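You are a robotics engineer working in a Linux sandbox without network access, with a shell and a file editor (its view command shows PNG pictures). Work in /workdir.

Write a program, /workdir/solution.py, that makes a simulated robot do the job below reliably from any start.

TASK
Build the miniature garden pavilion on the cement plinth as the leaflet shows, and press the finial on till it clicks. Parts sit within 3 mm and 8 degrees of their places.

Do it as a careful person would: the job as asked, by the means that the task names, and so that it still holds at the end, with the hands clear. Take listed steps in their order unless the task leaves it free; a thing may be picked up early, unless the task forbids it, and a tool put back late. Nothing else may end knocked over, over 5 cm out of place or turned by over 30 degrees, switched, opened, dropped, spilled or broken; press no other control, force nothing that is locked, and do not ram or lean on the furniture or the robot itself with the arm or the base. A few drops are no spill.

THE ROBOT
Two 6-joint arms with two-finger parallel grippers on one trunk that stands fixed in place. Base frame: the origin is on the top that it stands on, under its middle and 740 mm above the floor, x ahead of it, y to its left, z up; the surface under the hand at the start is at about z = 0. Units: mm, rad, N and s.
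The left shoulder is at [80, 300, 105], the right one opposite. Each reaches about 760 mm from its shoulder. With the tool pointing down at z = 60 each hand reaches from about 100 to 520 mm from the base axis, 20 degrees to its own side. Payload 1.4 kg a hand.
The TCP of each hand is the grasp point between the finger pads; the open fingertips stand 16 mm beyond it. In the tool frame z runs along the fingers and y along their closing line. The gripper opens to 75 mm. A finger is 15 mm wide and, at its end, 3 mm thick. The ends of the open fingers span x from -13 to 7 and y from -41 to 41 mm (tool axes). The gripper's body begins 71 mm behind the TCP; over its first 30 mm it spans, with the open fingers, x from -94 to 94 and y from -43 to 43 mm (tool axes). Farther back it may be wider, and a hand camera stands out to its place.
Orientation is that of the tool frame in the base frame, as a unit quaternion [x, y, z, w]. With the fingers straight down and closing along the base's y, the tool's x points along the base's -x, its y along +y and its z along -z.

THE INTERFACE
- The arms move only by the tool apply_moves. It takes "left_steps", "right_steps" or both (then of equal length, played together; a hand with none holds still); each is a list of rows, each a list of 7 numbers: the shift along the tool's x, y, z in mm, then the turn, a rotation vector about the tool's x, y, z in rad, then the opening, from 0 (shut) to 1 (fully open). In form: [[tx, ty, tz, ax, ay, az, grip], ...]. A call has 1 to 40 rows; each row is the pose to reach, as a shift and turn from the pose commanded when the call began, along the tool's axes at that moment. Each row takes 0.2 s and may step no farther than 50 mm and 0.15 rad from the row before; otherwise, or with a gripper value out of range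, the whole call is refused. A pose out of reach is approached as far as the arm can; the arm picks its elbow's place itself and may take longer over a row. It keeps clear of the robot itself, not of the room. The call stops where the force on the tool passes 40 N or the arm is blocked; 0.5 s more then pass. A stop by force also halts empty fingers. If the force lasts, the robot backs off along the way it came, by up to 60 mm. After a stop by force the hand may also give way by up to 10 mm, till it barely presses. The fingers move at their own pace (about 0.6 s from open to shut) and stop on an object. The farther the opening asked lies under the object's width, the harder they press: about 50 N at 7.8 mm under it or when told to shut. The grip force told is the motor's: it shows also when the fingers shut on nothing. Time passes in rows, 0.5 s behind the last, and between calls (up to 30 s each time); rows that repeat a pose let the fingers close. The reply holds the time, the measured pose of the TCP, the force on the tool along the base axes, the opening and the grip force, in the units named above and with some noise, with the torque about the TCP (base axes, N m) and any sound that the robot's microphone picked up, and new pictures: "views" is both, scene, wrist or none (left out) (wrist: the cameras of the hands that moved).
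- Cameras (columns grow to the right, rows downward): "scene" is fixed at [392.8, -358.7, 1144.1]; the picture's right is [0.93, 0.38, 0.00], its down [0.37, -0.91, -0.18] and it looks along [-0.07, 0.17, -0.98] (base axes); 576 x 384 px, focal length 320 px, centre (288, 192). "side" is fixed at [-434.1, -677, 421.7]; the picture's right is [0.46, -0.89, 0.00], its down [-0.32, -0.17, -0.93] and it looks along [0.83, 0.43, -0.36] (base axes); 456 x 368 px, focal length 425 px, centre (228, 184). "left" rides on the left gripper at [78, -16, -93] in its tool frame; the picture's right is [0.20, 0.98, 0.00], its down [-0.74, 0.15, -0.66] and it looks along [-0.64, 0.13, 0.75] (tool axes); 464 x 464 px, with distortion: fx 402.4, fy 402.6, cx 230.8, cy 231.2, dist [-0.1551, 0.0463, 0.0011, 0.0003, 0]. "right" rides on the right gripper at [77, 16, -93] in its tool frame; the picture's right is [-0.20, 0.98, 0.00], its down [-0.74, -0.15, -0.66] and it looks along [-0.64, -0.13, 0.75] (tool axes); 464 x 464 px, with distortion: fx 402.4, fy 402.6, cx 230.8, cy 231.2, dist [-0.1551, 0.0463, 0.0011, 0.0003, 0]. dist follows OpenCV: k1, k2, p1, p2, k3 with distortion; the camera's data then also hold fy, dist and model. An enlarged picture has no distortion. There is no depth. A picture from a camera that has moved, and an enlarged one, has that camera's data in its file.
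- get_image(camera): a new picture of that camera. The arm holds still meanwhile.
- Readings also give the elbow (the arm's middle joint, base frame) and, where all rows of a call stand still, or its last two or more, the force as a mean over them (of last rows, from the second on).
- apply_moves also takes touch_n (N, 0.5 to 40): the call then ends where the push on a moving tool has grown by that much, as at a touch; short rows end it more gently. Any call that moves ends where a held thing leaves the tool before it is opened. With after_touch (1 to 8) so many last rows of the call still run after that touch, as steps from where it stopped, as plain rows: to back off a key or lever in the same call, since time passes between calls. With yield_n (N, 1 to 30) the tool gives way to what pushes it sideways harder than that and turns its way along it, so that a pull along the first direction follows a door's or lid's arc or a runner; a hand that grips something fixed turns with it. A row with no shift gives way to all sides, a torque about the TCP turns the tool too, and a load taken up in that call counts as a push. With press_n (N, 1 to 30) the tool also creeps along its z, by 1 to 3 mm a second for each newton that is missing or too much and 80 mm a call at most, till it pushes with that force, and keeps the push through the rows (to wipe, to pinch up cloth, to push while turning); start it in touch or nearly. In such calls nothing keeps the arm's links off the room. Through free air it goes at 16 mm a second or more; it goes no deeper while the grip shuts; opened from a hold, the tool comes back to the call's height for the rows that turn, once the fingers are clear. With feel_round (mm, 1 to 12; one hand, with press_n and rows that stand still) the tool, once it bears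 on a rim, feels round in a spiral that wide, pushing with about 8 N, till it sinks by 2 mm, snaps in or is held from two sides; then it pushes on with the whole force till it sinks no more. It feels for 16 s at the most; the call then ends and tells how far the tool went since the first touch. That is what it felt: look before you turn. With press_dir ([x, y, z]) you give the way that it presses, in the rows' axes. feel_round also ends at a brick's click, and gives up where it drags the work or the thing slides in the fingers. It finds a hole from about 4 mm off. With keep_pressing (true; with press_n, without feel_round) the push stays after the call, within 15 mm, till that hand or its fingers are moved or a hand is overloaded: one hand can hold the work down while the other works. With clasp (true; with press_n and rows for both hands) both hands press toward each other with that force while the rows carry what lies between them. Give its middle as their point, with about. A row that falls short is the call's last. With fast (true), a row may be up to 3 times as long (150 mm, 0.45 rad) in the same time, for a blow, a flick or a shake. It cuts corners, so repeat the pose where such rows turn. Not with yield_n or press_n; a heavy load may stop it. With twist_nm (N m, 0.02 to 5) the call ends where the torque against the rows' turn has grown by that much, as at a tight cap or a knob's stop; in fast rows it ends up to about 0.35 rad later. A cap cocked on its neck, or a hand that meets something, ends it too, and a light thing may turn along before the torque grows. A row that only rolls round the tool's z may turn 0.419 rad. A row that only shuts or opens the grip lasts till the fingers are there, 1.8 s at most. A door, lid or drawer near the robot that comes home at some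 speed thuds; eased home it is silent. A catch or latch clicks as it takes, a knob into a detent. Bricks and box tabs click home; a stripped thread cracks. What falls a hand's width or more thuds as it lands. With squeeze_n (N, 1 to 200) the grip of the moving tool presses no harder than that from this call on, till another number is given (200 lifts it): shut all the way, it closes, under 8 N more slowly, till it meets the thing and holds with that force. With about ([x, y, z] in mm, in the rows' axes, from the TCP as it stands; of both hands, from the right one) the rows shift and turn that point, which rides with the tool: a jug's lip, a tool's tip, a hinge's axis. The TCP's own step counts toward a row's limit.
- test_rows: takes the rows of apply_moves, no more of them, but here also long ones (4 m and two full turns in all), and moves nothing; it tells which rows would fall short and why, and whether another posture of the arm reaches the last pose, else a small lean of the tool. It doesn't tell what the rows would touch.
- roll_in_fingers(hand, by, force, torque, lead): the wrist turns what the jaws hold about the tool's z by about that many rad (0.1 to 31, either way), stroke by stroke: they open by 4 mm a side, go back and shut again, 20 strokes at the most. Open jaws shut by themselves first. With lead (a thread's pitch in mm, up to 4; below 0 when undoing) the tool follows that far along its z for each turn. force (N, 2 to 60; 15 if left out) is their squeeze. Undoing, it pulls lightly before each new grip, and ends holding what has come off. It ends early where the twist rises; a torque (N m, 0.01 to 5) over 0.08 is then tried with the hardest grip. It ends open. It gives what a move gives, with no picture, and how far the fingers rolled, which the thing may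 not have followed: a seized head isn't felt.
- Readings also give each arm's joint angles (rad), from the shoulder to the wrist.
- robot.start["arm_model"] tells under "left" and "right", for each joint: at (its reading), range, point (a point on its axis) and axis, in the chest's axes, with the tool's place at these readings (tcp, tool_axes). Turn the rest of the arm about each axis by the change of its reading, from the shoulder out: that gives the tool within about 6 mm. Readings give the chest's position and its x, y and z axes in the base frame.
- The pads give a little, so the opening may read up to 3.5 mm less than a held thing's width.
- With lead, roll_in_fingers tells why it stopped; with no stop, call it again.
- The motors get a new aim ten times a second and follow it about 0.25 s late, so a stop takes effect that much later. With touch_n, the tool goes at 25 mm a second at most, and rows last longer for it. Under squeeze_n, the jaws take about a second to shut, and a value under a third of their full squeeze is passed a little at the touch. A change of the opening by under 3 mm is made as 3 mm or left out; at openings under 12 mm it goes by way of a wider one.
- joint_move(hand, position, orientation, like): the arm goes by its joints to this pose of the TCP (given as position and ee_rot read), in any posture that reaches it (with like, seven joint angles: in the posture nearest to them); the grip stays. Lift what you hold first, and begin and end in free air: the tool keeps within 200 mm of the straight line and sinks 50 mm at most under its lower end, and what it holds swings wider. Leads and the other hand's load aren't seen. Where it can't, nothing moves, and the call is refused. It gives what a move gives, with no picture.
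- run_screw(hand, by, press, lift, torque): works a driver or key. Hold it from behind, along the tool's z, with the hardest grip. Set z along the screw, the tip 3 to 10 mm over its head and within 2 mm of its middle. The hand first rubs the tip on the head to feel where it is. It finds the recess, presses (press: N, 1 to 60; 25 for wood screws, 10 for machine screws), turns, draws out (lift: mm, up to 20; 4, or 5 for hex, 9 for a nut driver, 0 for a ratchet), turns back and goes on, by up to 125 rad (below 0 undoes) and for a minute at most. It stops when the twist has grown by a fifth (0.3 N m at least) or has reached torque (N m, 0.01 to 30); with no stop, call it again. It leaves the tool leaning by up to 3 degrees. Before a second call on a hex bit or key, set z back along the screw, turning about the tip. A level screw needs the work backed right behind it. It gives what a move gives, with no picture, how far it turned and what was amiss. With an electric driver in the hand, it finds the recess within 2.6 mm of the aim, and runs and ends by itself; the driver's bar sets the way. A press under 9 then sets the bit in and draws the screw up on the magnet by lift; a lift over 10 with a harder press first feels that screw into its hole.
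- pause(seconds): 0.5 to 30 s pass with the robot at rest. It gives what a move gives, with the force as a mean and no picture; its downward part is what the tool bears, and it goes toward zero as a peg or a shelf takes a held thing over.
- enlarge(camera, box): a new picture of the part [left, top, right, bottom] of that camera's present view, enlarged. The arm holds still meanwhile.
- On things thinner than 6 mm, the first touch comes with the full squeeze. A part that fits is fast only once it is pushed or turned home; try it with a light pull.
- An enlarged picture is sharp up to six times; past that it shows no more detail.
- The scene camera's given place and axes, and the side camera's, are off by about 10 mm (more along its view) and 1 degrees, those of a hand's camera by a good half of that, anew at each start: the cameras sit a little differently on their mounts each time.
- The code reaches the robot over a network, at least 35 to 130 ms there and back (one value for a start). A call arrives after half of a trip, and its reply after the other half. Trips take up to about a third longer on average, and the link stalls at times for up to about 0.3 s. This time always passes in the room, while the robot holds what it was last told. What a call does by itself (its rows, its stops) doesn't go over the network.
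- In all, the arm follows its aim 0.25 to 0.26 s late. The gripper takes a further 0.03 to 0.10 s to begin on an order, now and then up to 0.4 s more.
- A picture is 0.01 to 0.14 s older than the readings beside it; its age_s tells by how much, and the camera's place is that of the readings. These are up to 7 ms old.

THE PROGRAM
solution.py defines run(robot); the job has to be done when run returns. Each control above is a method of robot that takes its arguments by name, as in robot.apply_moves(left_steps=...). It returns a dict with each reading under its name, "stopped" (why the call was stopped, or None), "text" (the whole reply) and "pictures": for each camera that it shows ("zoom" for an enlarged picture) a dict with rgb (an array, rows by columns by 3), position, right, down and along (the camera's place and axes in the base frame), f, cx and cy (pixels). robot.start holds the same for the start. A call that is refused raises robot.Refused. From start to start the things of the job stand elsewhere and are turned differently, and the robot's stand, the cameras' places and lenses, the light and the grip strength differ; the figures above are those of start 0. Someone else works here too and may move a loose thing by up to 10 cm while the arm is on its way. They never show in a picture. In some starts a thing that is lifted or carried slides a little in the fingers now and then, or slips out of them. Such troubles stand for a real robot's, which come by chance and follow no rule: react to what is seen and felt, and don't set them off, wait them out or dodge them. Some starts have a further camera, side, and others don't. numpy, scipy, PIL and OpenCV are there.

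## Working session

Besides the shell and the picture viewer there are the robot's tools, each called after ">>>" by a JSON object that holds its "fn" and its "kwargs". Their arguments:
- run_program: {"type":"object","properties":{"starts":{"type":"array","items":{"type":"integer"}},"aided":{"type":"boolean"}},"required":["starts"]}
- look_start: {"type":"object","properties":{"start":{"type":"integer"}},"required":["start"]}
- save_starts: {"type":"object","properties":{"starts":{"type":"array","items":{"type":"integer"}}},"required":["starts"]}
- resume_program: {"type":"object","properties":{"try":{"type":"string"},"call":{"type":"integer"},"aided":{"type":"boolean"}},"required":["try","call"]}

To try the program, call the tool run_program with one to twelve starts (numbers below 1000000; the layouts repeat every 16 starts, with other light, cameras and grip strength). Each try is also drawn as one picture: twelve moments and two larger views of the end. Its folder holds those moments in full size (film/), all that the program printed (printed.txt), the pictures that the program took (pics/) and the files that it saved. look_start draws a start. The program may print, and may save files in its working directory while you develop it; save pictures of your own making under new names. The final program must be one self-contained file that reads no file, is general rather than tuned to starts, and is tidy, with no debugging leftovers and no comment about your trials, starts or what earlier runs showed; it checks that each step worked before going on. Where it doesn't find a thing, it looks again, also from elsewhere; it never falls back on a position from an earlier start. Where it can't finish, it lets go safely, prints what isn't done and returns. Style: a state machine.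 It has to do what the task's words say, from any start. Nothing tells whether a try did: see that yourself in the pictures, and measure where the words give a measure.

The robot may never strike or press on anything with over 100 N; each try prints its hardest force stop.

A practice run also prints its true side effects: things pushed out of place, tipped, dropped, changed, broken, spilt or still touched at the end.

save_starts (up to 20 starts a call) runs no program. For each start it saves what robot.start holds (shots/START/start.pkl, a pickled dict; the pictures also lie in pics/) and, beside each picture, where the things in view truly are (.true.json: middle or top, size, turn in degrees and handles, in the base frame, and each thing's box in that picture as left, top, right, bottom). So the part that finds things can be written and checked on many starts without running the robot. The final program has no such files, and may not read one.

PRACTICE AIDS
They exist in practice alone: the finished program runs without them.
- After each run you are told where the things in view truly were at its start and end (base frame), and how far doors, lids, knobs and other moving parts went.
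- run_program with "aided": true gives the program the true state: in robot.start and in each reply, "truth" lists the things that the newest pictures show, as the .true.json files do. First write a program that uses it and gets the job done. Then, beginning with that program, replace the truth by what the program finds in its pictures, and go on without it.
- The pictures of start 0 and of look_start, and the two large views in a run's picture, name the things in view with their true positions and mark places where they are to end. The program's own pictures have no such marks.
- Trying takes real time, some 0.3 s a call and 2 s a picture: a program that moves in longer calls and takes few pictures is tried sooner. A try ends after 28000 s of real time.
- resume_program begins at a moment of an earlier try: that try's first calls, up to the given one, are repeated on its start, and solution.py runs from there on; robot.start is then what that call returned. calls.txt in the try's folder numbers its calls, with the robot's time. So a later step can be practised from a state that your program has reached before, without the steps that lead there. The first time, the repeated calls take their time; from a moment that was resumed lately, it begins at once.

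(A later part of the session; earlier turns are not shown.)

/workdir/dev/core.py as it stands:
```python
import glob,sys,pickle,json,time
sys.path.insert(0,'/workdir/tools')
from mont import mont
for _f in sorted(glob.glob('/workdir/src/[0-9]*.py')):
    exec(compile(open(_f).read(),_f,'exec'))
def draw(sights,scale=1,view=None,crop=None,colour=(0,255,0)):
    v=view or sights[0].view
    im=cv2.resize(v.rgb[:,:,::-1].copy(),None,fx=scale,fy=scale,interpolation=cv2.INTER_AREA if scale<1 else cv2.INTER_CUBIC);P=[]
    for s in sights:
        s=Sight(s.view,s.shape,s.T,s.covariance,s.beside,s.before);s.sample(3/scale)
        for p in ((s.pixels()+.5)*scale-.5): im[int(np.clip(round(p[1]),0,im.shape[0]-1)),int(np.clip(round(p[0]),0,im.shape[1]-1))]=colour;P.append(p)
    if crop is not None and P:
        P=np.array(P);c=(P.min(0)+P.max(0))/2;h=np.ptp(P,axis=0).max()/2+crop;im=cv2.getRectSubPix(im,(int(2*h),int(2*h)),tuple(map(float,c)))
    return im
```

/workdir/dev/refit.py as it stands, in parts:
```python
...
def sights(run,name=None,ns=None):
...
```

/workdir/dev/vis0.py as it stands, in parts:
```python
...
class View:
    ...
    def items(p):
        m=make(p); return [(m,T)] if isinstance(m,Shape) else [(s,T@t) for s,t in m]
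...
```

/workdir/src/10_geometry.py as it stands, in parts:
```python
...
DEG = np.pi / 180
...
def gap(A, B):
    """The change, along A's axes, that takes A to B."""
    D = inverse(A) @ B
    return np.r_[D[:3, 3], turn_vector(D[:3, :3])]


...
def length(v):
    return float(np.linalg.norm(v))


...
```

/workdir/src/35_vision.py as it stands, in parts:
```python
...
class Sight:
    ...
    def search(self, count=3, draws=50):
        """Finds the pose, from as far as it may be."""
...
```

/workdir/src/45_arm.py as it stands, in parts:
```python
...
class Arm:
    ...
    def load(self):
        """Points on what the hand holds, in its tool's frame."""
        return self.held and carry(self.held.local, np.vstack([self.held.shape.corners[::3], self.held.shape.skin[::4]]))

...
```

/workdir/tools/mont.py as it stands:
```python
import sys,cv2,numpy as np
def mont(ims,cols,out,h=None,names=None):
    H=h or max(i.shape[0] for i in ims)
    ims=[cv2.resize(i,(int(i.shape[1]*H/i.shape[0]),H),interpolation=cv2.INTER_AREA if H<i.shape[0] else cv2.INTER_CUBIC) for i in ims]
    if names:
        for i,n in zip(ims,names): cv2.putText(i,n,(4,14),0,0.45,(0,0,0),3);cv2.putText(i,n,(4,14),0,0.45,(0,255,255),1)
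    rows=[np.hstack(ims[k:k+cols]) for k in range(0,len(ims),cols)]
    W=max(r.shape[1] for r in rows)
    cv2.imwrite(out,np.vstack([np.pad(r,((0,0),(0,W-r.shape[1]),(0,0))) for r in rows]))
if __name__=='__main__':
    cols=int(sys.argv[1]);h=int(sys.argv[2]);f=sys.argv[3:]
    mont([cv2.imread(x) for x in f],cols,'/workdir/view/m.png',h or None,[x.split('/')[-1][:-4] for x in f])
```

```bash
cd /workdir; grep -h "END\|INJECT" runs/043_*/dev.txt; grep -n "errand finial" runs/043_start117/dev.txt; awk '/errand finial/{c++} c==1||c==2' runs/043_start117/dev.txt | grep -v "runup\|picture moved" | cut -c1-150 | head -120
```

```text
 248   INJECT miniature table grasp at (216.5 -373.5 23.9)
 791   INJECT large roof bring at (363.5 -197.0 173.1)
 912   INJECT finial grasp at (87.1 -578.8 48.1)
 987 END 917 calls 1 tries rss 431
 249   INJECT miniature table bring at (352.1 43.4 84.1)
 883   INJECT small roof hover at (322.9 86.4 189.8)
1006 END 1108 calls 15 tries rss 458
 939   INJECT beam frame grasp at (442.0 140.5 22.1)
2752 END 2474 calls 15 tries rss 442
 374   INJECT grooved post grasp at (205.8 156.8 58.1)
 893   INJECT small roof grasp at (323.9 -540.8 42.4)
1086 END 1067 calls 1 tries rss 450
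  70   INJECT step block grasp at (219.5 -159.7 27.1)
 231   INJECT miniature table hover at (393.1 -218.3 32.5)
 391 END 333 calls 15 tries rss 444
 417   INJECT grooved post grasp at (230.9 25.9 63.1)
 458   INJECT grooved post hover at (529.2 -294.0 28.6)
2846 END 2159 calls 15 tries rss 494
 122   INJECT drum stool bring at (218.1 -628.5 87.1)
 844   INJECT finial grasp at (182.9 -530.4 47.9)
 950 END 921 calls 1 tries rss 444
 105   INJECT step block grasp at (204.6 -377.9 19.7)
 318   INJECT miniature table hover at (361.8 -106.9 33.1)
1203 END 1242 calls 1 tries rss 450
1659:1079   errand finial right tilt 60 hold (0.0 0.0 10.0) cost 10.2 drop 0 place (0.0 0.0 211.5)
1893:1312   errand finial right tilt 50 hold (0.0 0.0 10.0) cost 11.4 drop 0 place (0.0 0.0 211.5)
2118:1494   errand finial right tilt 50 hold (0.0 0.0 10.0) cost 17.4 drop 0 place (0.0 0.0 211.5)
2416:1766   errand finial right tilt 50 hold (0.0 0.0 10.0) cost 23.4 drop 0 place (0.0 0.0 211.5)
2656:2010   errand finial right tilt 50 hold (0.0 0.0 10.0) cost 29.4 drop 0 place (0.0 0.0 211.5)
2893:2251   errand finial right tilt 50 hold (0.0 0.0 10.0) cost 35.4 drop 0 place (0.0 0.0 211.5)
3130:2496   errand finial right tilt 50 hold (0.0 0.0 10.0) cost 41.5 drop 0 place (0.0 0.0 211.5)
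1079   errand finial right tilt 60 hold (0.0 0.0 10.0) cost 10.2 drop 0 place (0.0 0.0 211.5)
1079 [pick] t=1380 call=1132 rss 442
1081   grip 37 36.4
1083     v420 finial m0.54 n46 s5 (0.6 -0.5 -1.6 -0.4 0.1 -0.1)
1083     v420 finial m0.57 n48 s0 (0.3 -0.3 0.6 -0.8 0.1 -0.1)
1083    find finial True (296.8 -357.4 7.0) yaw 48 lean 97
1085     v421 finial m0.53 n54 s2 (0.2 0.0 0.7 -0.2 0.0 -0.0)
1086     v422 finial m0.56 n61 s2 (0.2 0.3 0.5 0.0 0.0 -0.0)
1088     v423 finial m0.61 n60 s1 (0.3 -0.2 -0.4 0.0 -0.1 -0.0)
1090     v424 finial m0.60 n60 s0 (0.1 -0.0 0.2 -0.0 -0.0 -0.0)
1091     v425 finial m0.61 n60 s0 (0.3 -0.1 -0.1 0.0 -0.1 0.0)
1093     v426 finial m0.54 n62 s1 (0.1 0.3 0.5 -0.1 0.0 -0.0)
1095     v427 finial m0.62 n61 s0 (0.2 0.0 0.0 0.0 0.0 0.0)
1096   grip 0 13.6
1098     v428 finial m0.67 n35 s1 (3.0 -0.1 0.5 0.2 0.1 0.0)
1098 [bring] t=1422 call=1154 rss 442
1101     v429 small roof None m0.35 n36 (0.07 0.00)
1101     v429 finial m0.57 n35 s1 (2.4 -0.2 0.5 0.3 -0.1 0.0)
1103     v430 small roof m0.62 n73 s2 (-0.2 -0.4 -2.8 -1.1 0.4 -0.2)
1103     v430 finial m0.60 n37 s1 (1.9 -0.1 0.5 0.0 -0.3 -0.0)
1106     v431 plinth m0.81 n104 s0 (-0.4 -0.2 0.1 -0.0 0.0 0.0)
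1107     v432 small roof m0.72 n233 s15 (-0.3 -0.1 2.4 1.0 -0.4 0.3)
1107     v432 finial m0.60 n40 s1 (-1.4 0.3 -0.1 0.2 0.2 -0.0)
1108     v433 small roof m0.60 n72 s1 (0.0 0.1 -0.2 -0.1 -0.0 0.0)
1108     v433 finial m0.66 n34 s2 (4.7 -0.1 1.4 -0.2 -5.3 0.0)
1108   watcher (-127 283 14) own (-103 -96 -34)
1111     v434 small roof m0.77 n234 s1 (0.0 -0.1 0.4 0.1 0.1 0.0)
1111     v434 finial m0.72 n34 s1 (-0.7 -0.0 -1.6 0.3 6.1 0.0)
1112     v435 small roof m0.64 n174 s2 (-0.3 -0.4 0.5 -0.0 0.1 -0.0)
1112     v435 finial m0.67 n34 s1 (3.2 -0.2 1.9 -0.0 -6.5 -0.0)
1114     v436 small roof m0.76 n233 s2 (-0.2 -0.4 0.1 0.1 0.0 0.0)
1115     v436 finial False m0.65 n38 (0.50 0.84)
1115     v437 small roof m0.67 n172 s0 (-0.1 -0.2 0.1 -0.0 0.0 -0.0)
1115     v437 finial m0.70 n29 s1 (2.2 -0.3 0.2 0.1 0.1 -0.1)
1117      lean (-0.0 -0.0 -2.5) lag (-0.2 1.2 0.7 1.1 -0.3 -0.4) tool (209.1 -126.2 233.0) F(-1.1 -0.7 2.3)
1118      lean (-0.0 -0.0 -2.5) lag (-0.3 1.4 1.4 2.7 -0.2 -0.4) tool (209.0 -125.4 233.2) F(-0.9 -1.7 5.4)
1119      lean (-0.0 -0.0 -2.5) lag (-0.4 1.8 2.0 4.5 -0.2 -0.5) tool (209.1 -124.7 233.5) F(-0.3 -1.7 7.6)
1120     v438 small roof m0.73 n228 s12 (-2.2 -2.9 0.3 0.7 -0.4 -0.4)
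1121     v438 finial False m0.64 n38 (0.52 0.83)
1122     v439 small roof m0.63 n176 s12 (1.8 -2.0 -0.8 -0.2 0.1 0.2)
1122     v439 finial m0.74 n31 s1 (2.4 -0.3 0.3 0.1 -0.2 -0.1)
1122   dip ->withdraw call=1174 (1.8 1.2 0.1 0.2 -0.3 0.5) F(-1.7 -2.1 9.5) 
1128     v440 small roof m0.74 n233 s10 (1.7 3.1 0.4 -0.6 0.4 0.1)
1128     v440 finial False m0.59 n40 (0.55 0.80)
1129     v441 small roof m0.60 n108 s5 (-0.7 1.8 0.2 0.0 -0.0 -0.0)
1129     v441 finial m0.76 n32 s1 (2.4 -0.3 0.3 0.1 -0.2 -0.1)
1132     v442 small roof m0.77 n230 s1 (-0.1 0.0 -0.0 0.1 -0.0 -0.0)
1132     v442 finial False m0.64 n41 (0.53 0.78)
1133     v443 small roof m0.66 n179 s9 (-0.5 0.4 -1.4 -0.0 -0.0 -0.0)
1133     v443 finial m0.66 n35 s0 (1.6 -0.2 0.1 0.1 -0.1 -0.0)
1136     v444 small roof m0.78 n234 s0 (0.1 -0.1 -0.1 0.0 -0.0 -0.0)
1136     v444 finial False m0.54 n39 (0.54 0.79)
1137     v445 small roof m0.69 n176 s0 (-0.1 0.1 -0.0 -0.0 0.0 -0.0)
1137     v445 finial m0.76 n33 s1 (1.9 -0.2 0.2 0.1 -0.1 -0.1)
1140     v446 small roof m0.76 n233 s2 (-0.2 -0.2 0.0 0.0 -0.0 0.0)
1140     v446 finial False m0.61 n37 (0.52 0.79)
1141     v447 small roof m0.68 n174 s1 (0.2 -0.1 -0.3 -0.0 0.0 0.0)
1141     v447 finial m0.68 n33 s0 (1.6 -0.2 0.1 0.0 -0.0 -0.0)
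1144     v448 small roof m0.78 n232 s0 (0.0 -0.1 -0.0 0.0 -0.0 0.0)
1144     v448 finial False m0.60 n40 (0.54 0.78)
1145     v449 small roof m0.69 n178 s2 (-0.4 0.4 -0.3 -0.0 0.0 -0.0)
1145     v449 finial m0.69 n32 s0 (1.3 -0.2 0.1 0.0 -0.1 -0.0)
1148      lean (-0.0 -0.0 -2.5) lag (-0.7 1.2 0.7 1.2 -0.8 -0.7) tool (208.0 -127.2 233.8) F(-0.7 -1.4 1.9)
1149      lean (-0.0 -0.0 -2.5) lag (-0.8 1.3 1.4 3.1 -0.7 -0.7) tool (208.8 -125.5 233.7) F(-1.8 -1.3 4.6)
1151      lean (-0.0 -0.0 -2.5) lag (-0.8 1.7 2.0 4.9 -0.4 -0.7) tool (208.9 -125.1 233.8) F(-2.1 -1.3 6.1)
1153     v450 small roof m0.70 n230 s13 (-2.0 -3.1 -0.2 0.7 -0.5 -0.2)
1153     v450 finial False m0.55 n43 (0.55 0.79)
1154     v451 small roof m0.64 n178 s8 (1.1 -2.4 -0.1 -0.2 0.1 0.1)
1154     v451 finial m0.66 n31 s0 (1.1 -0.2 0.1 0.0 0.0 -0.0)
1154   dip ->withdraw call=1198 (1.6 1.4 0.2 0.5 -0.6 0.5) F(-4.1 -0.6 8.2) 
1161     v452 small roof m0.74 n234 s13 (2.0 3.2 0.3 -0.8 0.5 0.1)
1161     v452 finial False m0.60 n42 (0.57 0.74)
1162     v453 small roof m0.55 n125 s5 (-1.0 1.9 -0.3 -0.0 0.0 0.0)
1162     v453 finial m0.77 n32 s1 (1.6 -0.2 0.1 0.0 -0.0 -0.1)
1165     v454 small roof m0.77 n230 s0 (-0.0 0.0 0.0 0.1 -0.0 -0.0)
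1165     v454 finial False m0.61 n41 (0.56 0.76)
1166     v455 small roof m0.67 n177 s4 (-0.1 0.0 -0.9 0.0 -0.1 -0.1)
1166     v455 finial m0.75 n30 s0 (1.1 -0.1 0.1 0.0 0.0 -0.0)
1169     v456 small roof m0.77 n234 s0 (0.1 0.0 0.0 0.0 0.0 -0.0)
1170     v456 finial False m0.62 n40 (0.55 0.78)
1170     v457 small roof m0.69 n176 s2 (-0.4 0.3 -0.2 0.0 -0.0 -0.0)
1170     v457 finial m0.73 n30 s0 (0.9 -0.1 0.1 0.0 0.0 -0.0)
1173      lean (-0.0 -0.0 -2.5) lag (-0.0 1.1 0.9 1.4 -0.1 -0.1) tool (209.0 -129.0 233.9) F(-1.9 -1.8 3.6)
1174      lean (-0.0 -0.0 -2.5) lag (-0.3 1.3 1.6 3.0 -0.1 -0.2) tool (208.3 -127.8 233.9) F(0.0 -1.0 4.4)
1175      lean (-0.0 -0.0 -2.5) lag (-0.3 1.7 2.2 4.7 0.1 -0.2) tool (208.1 -127.6 234.0) F(-0.4 -2.3 6.3)
1177     v458 small roof m0.76 n233 s7 (-1.2 -2.4 -0.1 0.5 -0.2 -0.2)
1177     v458 finial False m0.59 n43 (0.57 0.78)
1178     v459 small roof m0.66 n177 s10 (1.9 -2.2 -0.0 -0.0 0.0 0.1)
1178     v459 finial m0.75 n32 s0 (1.0 -0.2 0.1 -0.0 -0.0 -0.0)
1178   dip ->withdraw call=1216 (-0.6 -0.2 0.5 0.0 -0.3 0.7) F(-0.7 -2.7 8.6) 
1185     v460 small roof m0.76 n234 s6 (0.7 2.6 0.1 -0.5 0.2 0.1)
1186     v460 finial False m0.57 n44 (0.58 0.74)
1186     v461 small roof m0.65 n135 s7 (-1.2 2.0 -0.1 -0.1 0.1 -0.0)
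1186     v461 finial m0.73 n29 s0 (0.8 -0.1 0.1 -0.0 0.0 -0.0)
1190     v462 small roof m0.78 n233 s1 (0.1 -0.0 -0.1 0.1 -0.0 -0.0)
1190     v462 finial False m0.55 n42 (0.57 0.75)
1190     v463 small roof m0.68 n179 s4 (-0.0 0.1 -0.8 0.0 -0.0 -0.0)
1191     v463 finial m0.79 n32 s0 (1.1 -0.1 0.1 0.0 -0.0 -0.0)
1194     v464 small roof m0.76 n236 s2 (0.3 -0.0 -0.0 0.0 0.0 -0.0)
1194     v464 finial False m0.57 n44 (0.58 0.76)
1195     v465 small roof m0.68 n174 s6 (-0.1 -0.5 0.6 -0.0 0.0 -0.0)
1195     v465 finial m0.72 n30 s0 (0.6 -0.1 0.1 -0.0 0.0 -0.0)
1197      lean (-0.0 -0.0 -2.5) lag (-0.5 1.1 1.0 1.3 -0.4 -0.5) tool (209.2 -127.1 233.5) F(-1.5 0.3 3.2)
1199      lean (-0.0 -0.0 -2.5) lag (-0.7 1.5 1.6 3.0 -0.4 -0.6) tool (209.0 -126.7 233.5) F(-0.8 -1.0 5.6)
1200      lean (-0.0 -0.0 -2.5) lag (-0.4 1.8 2.1 4.9 -0.1 -0.5) tool (210.0 -126.3 233.5) F(-2.3 -0.5 7.4)
1202     v466 small roof m0.75 n233 s10 (-1.7 -2.7 -0.1 0.5 -0.3 -0.2)
1203     v466 finial False m0.57 n43 (0.58 0.76)
1203     v467 small roof m0.65 n175 s5 (0.9 -1.8 -0.2 -0.1 0.0 0.1)
1203     v467 finial m0.75 n32 s0 (0.8 -0.1 0.1 -0.0 -0.0 -0.0)
1203   dip ->withdraw call=1234 (2.2 -0.3 0.2 0.2 -0.3 0.4) F(-1.4 -1.3 9.0) 
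1210     v468 small roof m0.74 n232 s10 (1.7 2.8 0.3 -0.5 0.3 0.2)
1210     v468 finial False m0.57 n43 (0.58 0.73)
1211     v469 small roof m0.54 n128 s9 (-1.6 2.4 -0.1 0.0 0.0 -0.1)
1211     v469 finial m0.74 n32 s0 (0.9 -0.1 0.1 0.0 -0.0 -0.0)
1214     v470 small roof m0.77 n232 s1 (0.2 -0.3 -0.0 0.1 -0.0 -0.0)
1214     v470 finial False m0.56 n44 (0.57 0.75)
1215     v471 small roof m0.70 n178 s3 (0.6 -0.2 -0.4 -0.0 -0.0 -0.1)
1215     v471 finial m0.76 n30 s0 (0.6 -0.1 0.0 0.0 -0.0 -0.0)
1217     v472 small roof m0.78 n233 s0 (0.1 -0.1 0.0 0.0 -0.0 0.0)
1218     v472 finial False m0.56 n43 (0.58 0.73)
```

```bash
cd /workdir; cat tools/zoom.py; python3 tools/zoom.py finial 45 043_start117:427 043_start117:428 043_start117:432 043_start117:433 043_start117:434 043_start117:435 043_start117:436 043_start117:438
```

```text
#!/usr/bin/env python3
"""zoom.py NAME HALF run:n ... -> view/m.png : raw and overlay crops around a thing's sight"""
import sys,pickle,cv2,numpy as np,os
sys.path.insert(0,'/workdir/dev')
from core import *
name,half=sys.argv[1],float(sys.argv[2]);cols=[]
if os.path.exists('/workdir/view/m.png'): os.remove('/workdir/view/m.png')
kind=[k for k in globals().values() if isinstance(k,Kind) and name in k.name][0]
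for a in sys.argv[3:]:
    run,n=a.split(':');n=int(n);d=glob.glob('/workdir/runs/'+run+'*')[0]
    s=[s for s in pickle.load(open(d+'/sights.pkl','rb')) if s['n']==n and name in s['name']][-1]
    p=carry(s['T'],kind.shape.middle);c=p[:2]/p[2]*s['f']+s['centre'];h=half*s['f']/p[2]
    r=cv2.imread(f'{d}/r{n:03d}.jpg');v=cv2.imread(f'{d}/v{n:03d}.jpg');out=[]
    for im in v,r:
        k=im.shape[0]/r.shape[0];z=400/(2*h*k)
        M=np.array([[z,0,200-z*((c[0]+.5)*k-.5)],[0,z,200-z*((c[1]+.5)*k-.5)]])
        out.append(cv2.warpAffine(im,M,(400,400),flags=cv2.INTER_CUBIC))
    cv2.putText(out[0],a,(3,14),0,.5,(0,255,255));cols.append(np.vstack(out))
cv2.imwrite('/workdir/view/m.png',np.hstack(cols))
```

View /workdir/view/m.png

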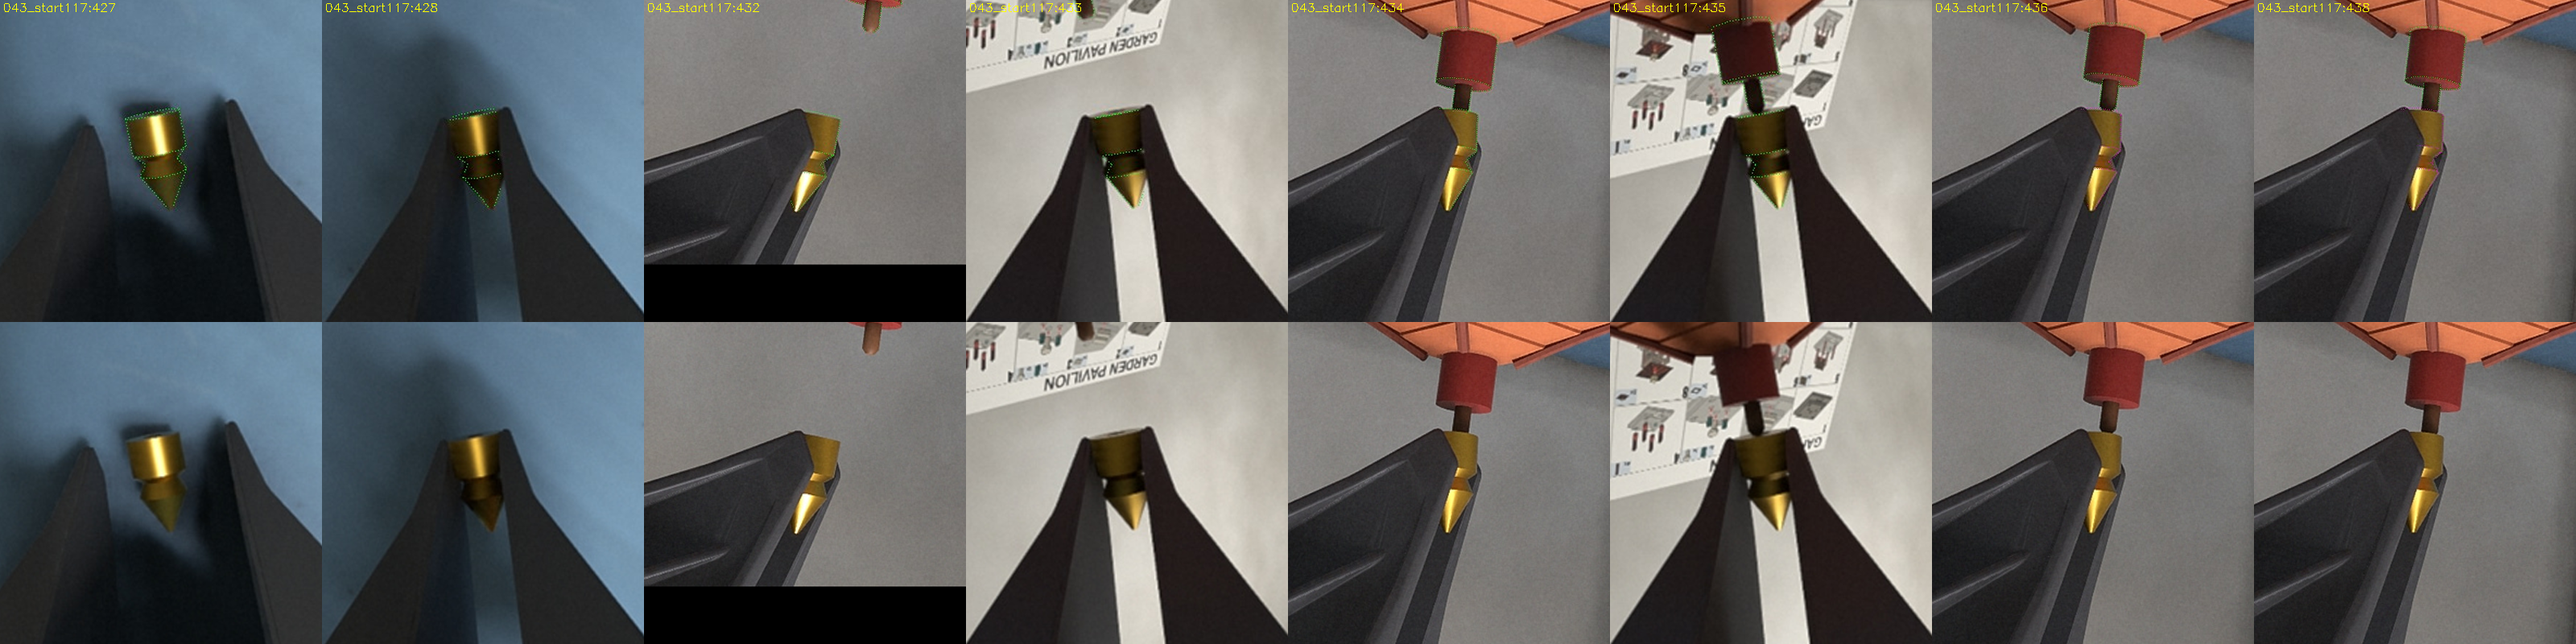

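```bash
cd /workdir; sed -n 120,260p src/35_vision.py; cat src/30_belief.py
```

```text
        line = np.searchsorted(marks, at) - 1
        points = lines[line, 0] + (lines[line, 1] - lines[line, 0]) * ((at - marks[line]) / np.diff(marks)[line])[:, None]
        keep = self.showing(points)
        self.points = points[keep]
        self.normals = ((ends[:, 1] - ends[:, 0]) / span[:, None])[line[keep], ::-1] * [-1, 1]
        return len(keep)

    def pixels(self):
        return self.view.project(carry(self.T, self.points))

    def rates(self, directions):
        """How the points move along these picture directions as the pose changes."""
        Q = carry(self.T, self.points)
        g = np.c_[directions, -(directions * Q[:, :2]).sum(1) / Q[:, 2]] * self.view.f / Q[:, 2:] @ self.T[:3, :3]
        return np.c_[g, np.cross(self.points, g)]

    def refine(self, widths):
        """Fits the pose to ever nearer edges. support: the share of the shape's edges that the picture bears out."""
        self.support, self.information, self.pull = 0.0, np.zeros((6, 6)), np.zeros(6)
        for width in widths:
            if self.sample() < 6:
                return
            start, rows = self.pixels(), np.arange(len(self.points))
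            offsets, sureness = self.view.edge_offsets(start, self.normals, int(2.5 * width) + 1)
            for last in False, False, False, False, True:
                left = offsets - ((self.pixels() - start) * self.normals).sum(1)[:, None]
                weights = sureness / (1 + (left / width) ** 2) ** 2
                best, J = weights.argmax(1), self.rates(self.normals)
                weighted = J.T * weights[rows, best] / max(self.EDGE_NOISE, width) ** 2
                self.information, self.pull = weighted @ J, weighted @ left[rows, best]
                if not last:
                    self.T = nudge(self.T, np.linalg.solve(self.information + self.firmness,
                                                           self.pull + self.firmness @ gap(self.T, self.expected)))
            self.support = float((sureness / (1 + (left / 1.6) ** 2) ** 2).max(1).mean())

    @property
    def strain(self):
        off = gap(self.expected, self.T)
        return float(off @ self.firmness @ off)

    def shares(self, colour):
        """How much of what faces the camera is in sight, and how much of that has this colour."""
        skin = self.shape.skin
        seen = skin[self.showing(skin)]
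        if len(seen) < 3:
            return 0.0, 0.0
        facing = (~self.shape.hides(skin, inverse(self.T)[:3, 3])).sum()
        return len(seen) / facing, float(self.view.at(self.view.mask(colour), carry(self.view.camera.T @ self.T, seen)).mean())

    def is_of(self, colour):
        """Whether the shape is there: by its edges alone, or by them and its colour."""
        return self.merit > 0.62 or self.merit > 0.45 and self.shares(colour)[1] > 0.2

    def apartness(self, colour):
        """How much of what lies right around the shape has another colour."""
        outline = cv2.convexHull(self.view.project(carry(self.T, self.shape.corners)).astype(np.int32))
        ring = cv2.fillConvexPoly(cv2.polylines(np.zeros(self.view.size[::-1], np.uint8), [outline], True, 1, 16), outline, 0)
        return 1 - cv2.mean(self.view.mask(colour), ring)[0]

    def guesses(self, draws):
        """Poses that lay the shape's edges on edges of the picture, each with its score, the best first."""
        if self.sample(7.0) < 8:
            return []
        keep = np.linspace(0, len(self.points) - 1, min(len(self.points), 200)).astype(int)
        self.points, self.normals = self.points[keep], self.normals[keep]
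        pixels, C = self.pixels(), self.covariance
        J = np.stack([self.rates(np.tile(d, (len(keep), 1))) for d in np.eye(2)], 1)
        slide = J.mean(0)
        S = slide @ C @ slide.T + np.eye(2)
        gain = C @ slide.T @ np.linalg.inv(S)
        shrink = 3 if np.ptp(pixels, axis=0).max() > 130 else 2
        reach = np.minimum(np.ceil(3 * np.sqrt(np.diag(S)) / shrink), View.MARGIN - 2).astype(int) + 1
        grid = np.stack(np.meshgrid(*[np.arange(-r, r + 1) for r in reach]), -1)
        unlikely = 0.004 * np.einsum("...i,ij,...j", grid * shrink, np.linalg.inv(S), grid * shrink)
        windows = np.lib.stride_tricks.sliding_window_view(self.view.coarse_edges(shrink), grid.shape[:2], axis=(1, 2))
        layer = np.round(np.arctan2(self.normals[:, 1], self.normals[:, 0]) * 12 / np.pi).astype(int) % 12
        random, root, found = np.random.default_rng(0), np.linalg.cholesky(C), []
        for k in range(draws):
            later = k > draws // 2
            change = (found[k % 5][1] if later else 0) + root @ random.normal(size=6) * (0.4 if later else 1.1) * (k > 0)
            change -= gain @ slide @ change
            cells = np.round((pixels + J @ change + 0.5) / shrink - 0.5).astype(int) + View.MARGIN - reach
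            cells = np.clip(cells, 0, np.array(windows.shape[2:0:-1]) - 1)
            score = windows[layer, cells[:, 1], cells[:, 0]].mean(0) - unlikely
            best = np.unravel_index(score.argmax(), score.shape)
            found = sorted(found + [(score[best], change + gain @ (grid[best] * shrink))], key=lambda each: -each[0])
        chosen = []
        for score, change in found:
            if all(((J @ (change - other)) ** 2).sum(1).mean() > 9 for _, other in chosen):
                chosen.append((score, change))
        return [(score, nudge(self.T, change)) for score, change in chosen]

    def blur(self):
        """By how many pixels the edges may lie off where they are expected."""
        J = self.rates(self.normals)
        return np.sqrt(np.einsum("ni,ij,nj->", J, self.covariance, J) / len(J))

    @property
    def merit(self):
        return self.support * min(len(self.points) / 12, 1) - 0.003 * self.strain

    @property
    def evidence(self):
        """Unlike merit, this does not gain from a pose in which faint edges would be hidden."""
        return (self.support - 0.15) * len(self.points)

    def search(self, count=3, draws=50):
        """Finds the pose, from as far as it may be."""
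        if self.sample() >= 6 and self.blur() > 1.5:
            tried = []
            for self.T in [self.T] + [T for _, T in self.guesses(draws)[:count]]:
                self.refine((4.0, 2.2, 1.2))
                tried.append((self.merit, self.T))
            self.T = max(tried, key=lambda each: each[0])[1]
        self.refine((1.8, 1.2))
        return self


def box_around(whole, seen, radius):
    """The part of a camera's picture that shows a ball, whose middle is given in the camera's frame."""
    size = np.array(whole["rgb"].shape[1::-1])
    part = size * np.clip(2 * radius * whole["f"] / seen[2] / size.min(), 1 / 8, 1)
    corner = np.clip(seen[:2] / seen[2] * whole["f"] + [whole["cx"], whole["cy"]] - part / 2, 0, size - part)
    return np.r_[corner, corner + part].astype(int).tolist()


def mosaic(whole, tiles, zoom):
    """One sharp picture from enlarged tiles, each matched in brightness to the whole picture."""
    size = tuple(zoom * np.array(whole["rgb"].shape[1::-1]))
    plain = cv2.resize(whole["rgb"], size, interpolation=cv2.INTER_CUBIC)
    sharp = dict(whole, rgb=plain.copy(), **{key: whole[key] * zoom for key in ("f", "cx", "cy")})
    for tile in tiles:
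        scale = sharp["f"] / tile["f"]
        M = np.c_[scale * np.eye(2), [sharp[c] - 0.5 - scale * (tile[c] - 0.5) for c in ("cx", "cy")]]
        laid = cv2.warpAffine(tile["rgb"], M, size, flags=cv2.INTER_CUBIC, borderMode=cv2.BORDER_REPLICATE)
        inside = cv2.warpAffine(np.ones(tile["rgb"].shape[:2], np.uint8), M, size, flags=cv2.INTER_NEAREST) > 0
        gain = np.median((plain[inside][::7] + 1.0) / (laid[inside][::7] + 1.0))
        sharp["rgb"][inside] = np.clip(laid[inside] * gain, 0, 255)
    return sharp


# ----------------------------------------------------------------------------
# What is known of all poses: one Kalman filter over a tree of frames.
# ----------------------------------------------------------------------------

class Frame:
    def __init__(self, belief, parent, local, covariance):
        self.belief, self.block = belief, slice(len(belief.cov), len(belief.cov) + len(covariance))
        belief.frames.append(self)
        belief.cov = np.pad(belief.cov, (0, len(covariance)))
        self.reset(parent, local, covariance)

    def reset(self, parent, local, covariance):
        self.parent, self.local = parent, local
        self.belief.cov[self.block] = self.belief.cov[:, self.block] = 0
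        self.loosen(covariance)

    def loosen(self, covariance):
        self.belief.cov[self.block, self.block] += covariance

    def fade(self, keep, covariance):
        """Lets an offset that wanders with this covariance drift back toward nothing."""
        self.local = nudge(np.eye(4), keep * gap(np.eye(4), self.local))
        self.belief.cov[self.block] *= keep
        self.belief.cov[:, self.block] *= keep
        self.loosen((1 - keep ** 2) * covariance)

    def change(self, by):
        self.local = nudge(self.local, by)

    def own_rates(self):
        return np.eye(6)

    @property
    def T(self):
        return self.local if self.parent is None else self.parent.T @ self.local

    def rates(self, seen_from=None):
        """How the pose changes with the filter's state."""
        J = np.zeros((6, len(self.belief.cov)))
        J[:, self.block] = self.own_rates()
        if self.parent is not None:
            J += adjoint(inverse(self.local)) @ self.parent.rates()
        if seen_from is not None:
            J -= adjoint(inverse(self.T) @ seen_from.T) @ seen_from.rates()
        return J

    def covariance(self, seen_from=None):
        J = self.rates(seen_from)
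        return J @ self.belief.cov @ J.T + 1e-10 * np.eye(6)

    def hang_on(self, parent):
        """From now on the frame moves with another parent."""
        A = np.eye(len(self.belief.cov))
        A[self.block] = self.rates(parent)
        self.belief.cov = A @ self.belief.cov @ A.T
        self.parent, self.local = parent, self.T if parent is None else inverse(parent.T) @ self.T


class Belief:
    def __init__(self):
        self.frames, self.cov = [], np.zeros((0, 0))

    def learn(self, frame, seen_from, T, information, pull=np.zeros(6), floor=np.zeros((6, 6))):
        """Takes in a measurement of a pose, given as its information and gradient at T, plus a floor of noise."""
        total = np.zeros(len(self.cov))
        for _ in range(3):
            J = frame.rates(seen_from)
            now = frame.T if seen_from is None else inverse(seen_from.T) @ frame.T
            cross = self.cov @ J.T
            gain = cross @ np.linalg.inv(np.eye(6) + information @ (floor + J @ cross))
            step = gain @ (pull + information @ (gap(now, T) + J @ total)) - total
            total += step
            for each in self.frames:
                each.change(step[each.block])
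        self.cov = self.cov - gain @ information @ cross.T
        self.cov = (self.cov + self.cov.T) / 2


class Thing(Frame):
    """A thing of the job. place: where it has been built in; known: whether it is where it is believed to be;
    sunk: how far it has to be lifted straight up to come free; fallen: where it may have dropped to;
    astray: whether it was found lying or leaning on the plinth or the holder."""
    fallen, astray = (), False

    def __init__(self, belief, kind):
        super().__init__(belief, None, np.eye(4), spread(0, 0))
        self.kind, self.shape, self.place, self.known, self.sunk = kind, kind.shape, None, False, 0

    @property
    def middle(self):
        return carry(self.T, self.shape.middle)
```

```bash
cd /workdir; cat > dev/t_flip.py <<'E'
import pickle,glob,sys,re,collections
from core import *
miss=collections.defaultdict(list)
for d in sorted(sum((glob.glob(f'/workdir/runs/{r}_*') for r in sys.argv[1:]),[])):
    try: S=pickle.load(open(d+'/sights.pkl','rb'))
    except Exception: continue
    kind=None;n=0
    for l in open(d+'/dev.txt'):
        if m:=re.search(r'errand (.*?) (left|right)',l): kind=m[1];n=0
        if '->withdraw' in l: n+=1
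        if '[check]' in l or '[recover]' in l and n: miss[kind].append(n);n=0
    held=None;out=[];views={}
    for s in S:
        a=s['arm']
        if not a: continue
        if a['held']: held=(a['held'],a['side'])
        elif held and a['side']==held[1]: held=None
        if held and s['name']==held[0] and s['cov'][0,0]+s['cov'][1,1]+s['cov'][2,2]>14 and s['ok']:
            g=gap(s['expected'],s['T']);out.append(f"{s['n']}{'o' if a['held'] else 'W'}:{s['name'].split()[-1]} m{s['merit']:.2f} {length(g[:3]):.0f}mm {length(g[3:])/DEG:.0f}d")
    sys.stdout.write(d[-12:]+' '+'; '.join(out[:9])+'\n')
for k,v in miss.items(): sys.stdout.write(f'{k} {np.bincount(v)}\n')
E
cd dev; python3 t_flip.py 039 041 042 043
```

```text
/039_start81 40o:block m0.80 1mm 2d; 41o:block m0.79 2mm 4d; 99W:stool m0.80 1mm 0d; 119W:stool m0.82 2mm 1d; 120o:stool m0.76 1mm 2d; 121W:stool m0.80 1mm 1d; 129W:stool m0.84 0mm 1d; 130o:stool m0.69 1mm 1d; 212W:post m0.90 2mm 3d
/039_start83 21o:block m0.93 1mm 2d; 58W:table m0.85 2mm 2d; 60W:table m0.85 2mm 1d; 102W:stool m0.75 1mm 2d; 135o:post m0.80 1mm 1d; 156W:post m0.84 2mm 1d; 196o:screen m0.90 3mm 1d; 226W:railing m0.72 2mm 0d; 239o:railing m0.79 3mm 2d
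/039_start84 84o:block m0.84 2mm 2d; 114W:stool m0.81 1mm 2d; 122W:stool m0.89 2mm 1d; 137W:stool m0.81 1mm 0d; 145W:stool m0.80 1mm 2d; 188W:post m0.93 2mm 1d; 280W:screen m0.85 2mm 1d; 372o:roof m0.71 6mm 4d; 374o:roof m0.68 2mm 2d
/039_start94 27W:block m0.75 5mm 20d; 28o:block m0.72 6mm 20d; 124o:post m0.84 6mm 3d; 147o:post m0.84 2mm 1d; 204W:post m0.94 2mm 0d; 259W:railing m0.87 2mm 1d; 309o:railing m0.88 0mm 1d; 310W:railing m0.72 0mm 1d; 386W:roof m0.84 2mm 3d
041_start101 45W:stool m0.78 2mm 1d; 63W:stool m0.77 2mm 1d; 65W:stool m0.81 1mm 2d; 67W:stool m0.93 1mm 1d; 69W:stool m0.89 0mm 1d; 70o:stool m0.74 1mm 2d; 83W:table m0.89 2mm 2d; 107o:post m0.86 2mm 1d; 241o:railing m0.93 0mm 1d
041_start102 85W:stool m0.73 1mm 2d; 157W:post m0.72 2mm 1d
041_start103 74o:stool m0.91 2mm 1d; 80W:stool m0.89 1mm 3d; 81o:stool m0.66 2mm 2d; 82W:stool m0.88 1mm 3d; 103W:table m0.88 2mm 0d; 107W:table m0.86 1mm 0d; 142o:post m0.84 3mm 4d; 146W:post m0.91 8mm 3d; 226o:screen m0.90 3mm 1d
041_start104 143W:stool m0.86 1mm 0d; 162W:stool m0.80 1mm 2d; 163o:stool m0.75 2mm 2d; 164W:stool m0.83 1mm 1d; 183W:table m0.72 2mm 1d; 320o:screen m0.90 3mm 1d; 321W:screen m0.73 3mm 1d; 334W:railing m0.88 2mm 1d; 482o:finial m0.65 4mm 2d
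041_start105 69W:stool m0.81 1mm 0d; 70o:stool m0.77 3mm 1d; 73W:stool m0.82 0mm 3d; 74o:stool m0.74 1mm 4d; 114W:post m0.94 2mm 1d; 167o:post m0.88 9mm 7d; 170W:post m0.93 1mm 3d; 178W:post m0.77 6mm 5d; 179o:post m0.78 5mm 4d
041_start106 45W:stool m0.80 1mm 1d; 47W:stool m0.78 2mm 1d; 276W:railing m0.85 1mm 1d; 277o:railing m0.64 0mm 1d; 278W:railing m0.76 2mm 0d; 365W:finial m0.88 1mm 0d; 367W:finial m0.86 1mm 0d
/041_start96 
/041_start98 54o:stool m0.76 1mm 1d; 61W:stool m0.75 2mm 2d; 64o:stool m0.69 1mm 1d; 128W:table m0.74 2mm 1d; 214W:post m0.91 2mm 1d; 298W:railing m0.72 1mm 2d
042_start112 27o:block m0.90 3mm 0d; 41W:block m0.77 3mm 1d; 42o:block m0.78 3mm 1d; 68W:stool m0.71 1mm 2d; 69o:stool m0.85 2mm 1d; 89W:stool m0.80 1mm 2d; 93W:stool m0.82 1mm 1d; 112W:table m0.72 2mm 1d; 113o:table m0.73 3mm 0d
042_start113 40W:block m0.74 1mm 1d; 44W:block m0.82 1mm 1d; 59W:stool m0.72 1mm 2d; 261W:railing m0.92 1mm 1d; 363W:finial m0.72 2mm 4d; 364o:finial m0.73 3mm 3d
042_start116 44o:block m0.92 2mm 0d; 69W:stool m0.73 2mm 2d; 115W:table m0.80 2mm 2d; 116o:table m0.84 3mm 2d; 118o:table m0.81 1mm 1d; 121W:table m0.95 1mm 1d; 123W:table m0.96 1mm 1d; 186W:post m0.92 2mm 3d; 190W:post m0.84 2mm 2d
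042_start118 44W:block m0.70 2mm 0d; 46W:block m0.76 2mm 1d; 60W:stool m0.89 1mm 0d; 61o:stool m0.85 2mm 1d; 79o:table m0.77 1mm 2d; 106W:stool m0.76 0mm 1d; 112W:stool m0.76 0mm 0d; 208W:screen m0.73 2mm 1d; 273W:roof m0.80 5mm 1d
042_start123 25W:block m0.79 5mm 0d; 26o:block m0.90 7mm 1d; 54W:stool m0.76 3mm 1d; 55o:stool m0.80 3mm 1d; 60W:stool m0.77 1mm 1d; 85W:stool m0.71 2mm 0d; 86o:stool m0.75 1mm 1d; 106W:table m0.74 2mm 2d; 108W:table m0.74 1mm 1d
042_start126 26W:block m0.89 3mm 1d; 32W:block m0.71 3mm 1d; 39o:block m0.82 1mm 1d; 52W:stool m0.74 2mm 1d; 53o:stool m0.82 2mm 0d; 58W:stool m0.78 1mm 1d; 60W:stool m0.93 0mm 1d; 97W:table m0.82 2mm 2d; 98o:table m0.79 3mm 2d
042_start127 62W:stool m0.83 1mm 0d; 82W:stool m0.77 1mm 0d; 96W:stool m0.84 1mm 2d; 179W:post m0.91 3mm 0d; 319W:frame m0.82 2mm 1d; 321W:frame m0.80 3mm 0d; 390W:finial m0.75 3mm 0d; 391o:finial m0.78 2mm 0d; 392W:finial m0.70 4mm 1d
043_start114 45W:block m0.71 1mm 1d; 63W:stool m0.77 1mm 2d; 68o:stool m0.76 1mm 1d; 91o:stool m0.73 1mm 1d; 114W:table m0.84 2mm 1d; 390W:finial m0.79 1mm 0d; 396W:finial m0.71 0mm 0d
043_start115 69W:stool m0.70 1mm 4d; 70o:stool m0.70 2mm 6d; 90W:stool m0.70 1mm 5d; 91o:stool m0.66 1mm 4d; 121o:table m0.72 1mm 2d; 125o:table m0.78 3mm 0d; 141W:post m0.89 2mm 1d; 178W:post m0.84 2mm 1d; 257o:railing m0.73 3mm 1d
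043_start117 85W:stool m0.85 1mm 1d; 86o:stool m0.60 1mm 0d; 104W:table m0.81 1mm 2d; 105o:table m0.84 1mm 2d; 270o:railing m0.96 1mm 2d; 271W:railing m0.62 5mm 2d; 302o:railing m0.94 1mm 1d; 303W:railing m0.61 5mm 2d; 305W:railing m0.88 4mm 1d
043_start119 36W:block m0.88 2mm 1d; 45o:block m0.72 1mm 1d; 75W:stool m0.75 0mm 2d; 76o:stool m0.89 2mm 3d; 77W:stool m0.76 2mm 2d; 99W:stool m0.92 2mm 1d; 293W:railing m0.84 1mm 2d; 294o:railing m0.82 2mm 2d; 316o:frame m0.56 3mm 1d
043_start120 61W:stool m0.74 1mm 1d; 81o:stool m0.77 1mm 1d
043_start123 58W:stool m0.73 2mm 0d; 59o:stool m0.82 2mm 1d; 61o:stool m0.70 1mm 2d; 73o:stool m0.77 0mm 1d; 104W:table m0.77 1mm 0d; 105o:table m0.81 2mm 0d; 108W:table m0.73 3mm 0d; 109o:table m0.84 2mm 0d; 161W:post m0.86 2mm 1d
043_start124 33o:block m0.80 3mm 7d; 88o:stool m0.85 3mm 7d; 91o:stool m0.92 3mm 6d; 109W:table m0.73 1mm 1d; 395W:finial m0.70 2mm 1d; 408o:finial m0.91 0mm 0d
043_start125 49W:block m0.82 1mm 2d; 50o:block m0.88 2mm 2d; 84W:stool m0.70 1mm 1d; 97W:stool m0.87 1mm 1d; 98o:stool m0.75 2mm 1d; 105W:stool m0.81 1mm 1d; 122W:table m0.74 1mm 1d; 126o:table m0.73 13mm 0d; 290W:railing m0.78 1mm 2d
step block [24  1  0  1  0  0  0  1]
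drum stool [52]
miniature table [25]
grooved post [98  0  0  0  0  1]
lattice screen [22  2]
low railing [39  5  2  0  1  0  0  7]
beam frame [22]
large roof [22]
small roof [21]
finial [32  0  1  0  0  0  0  7]
```

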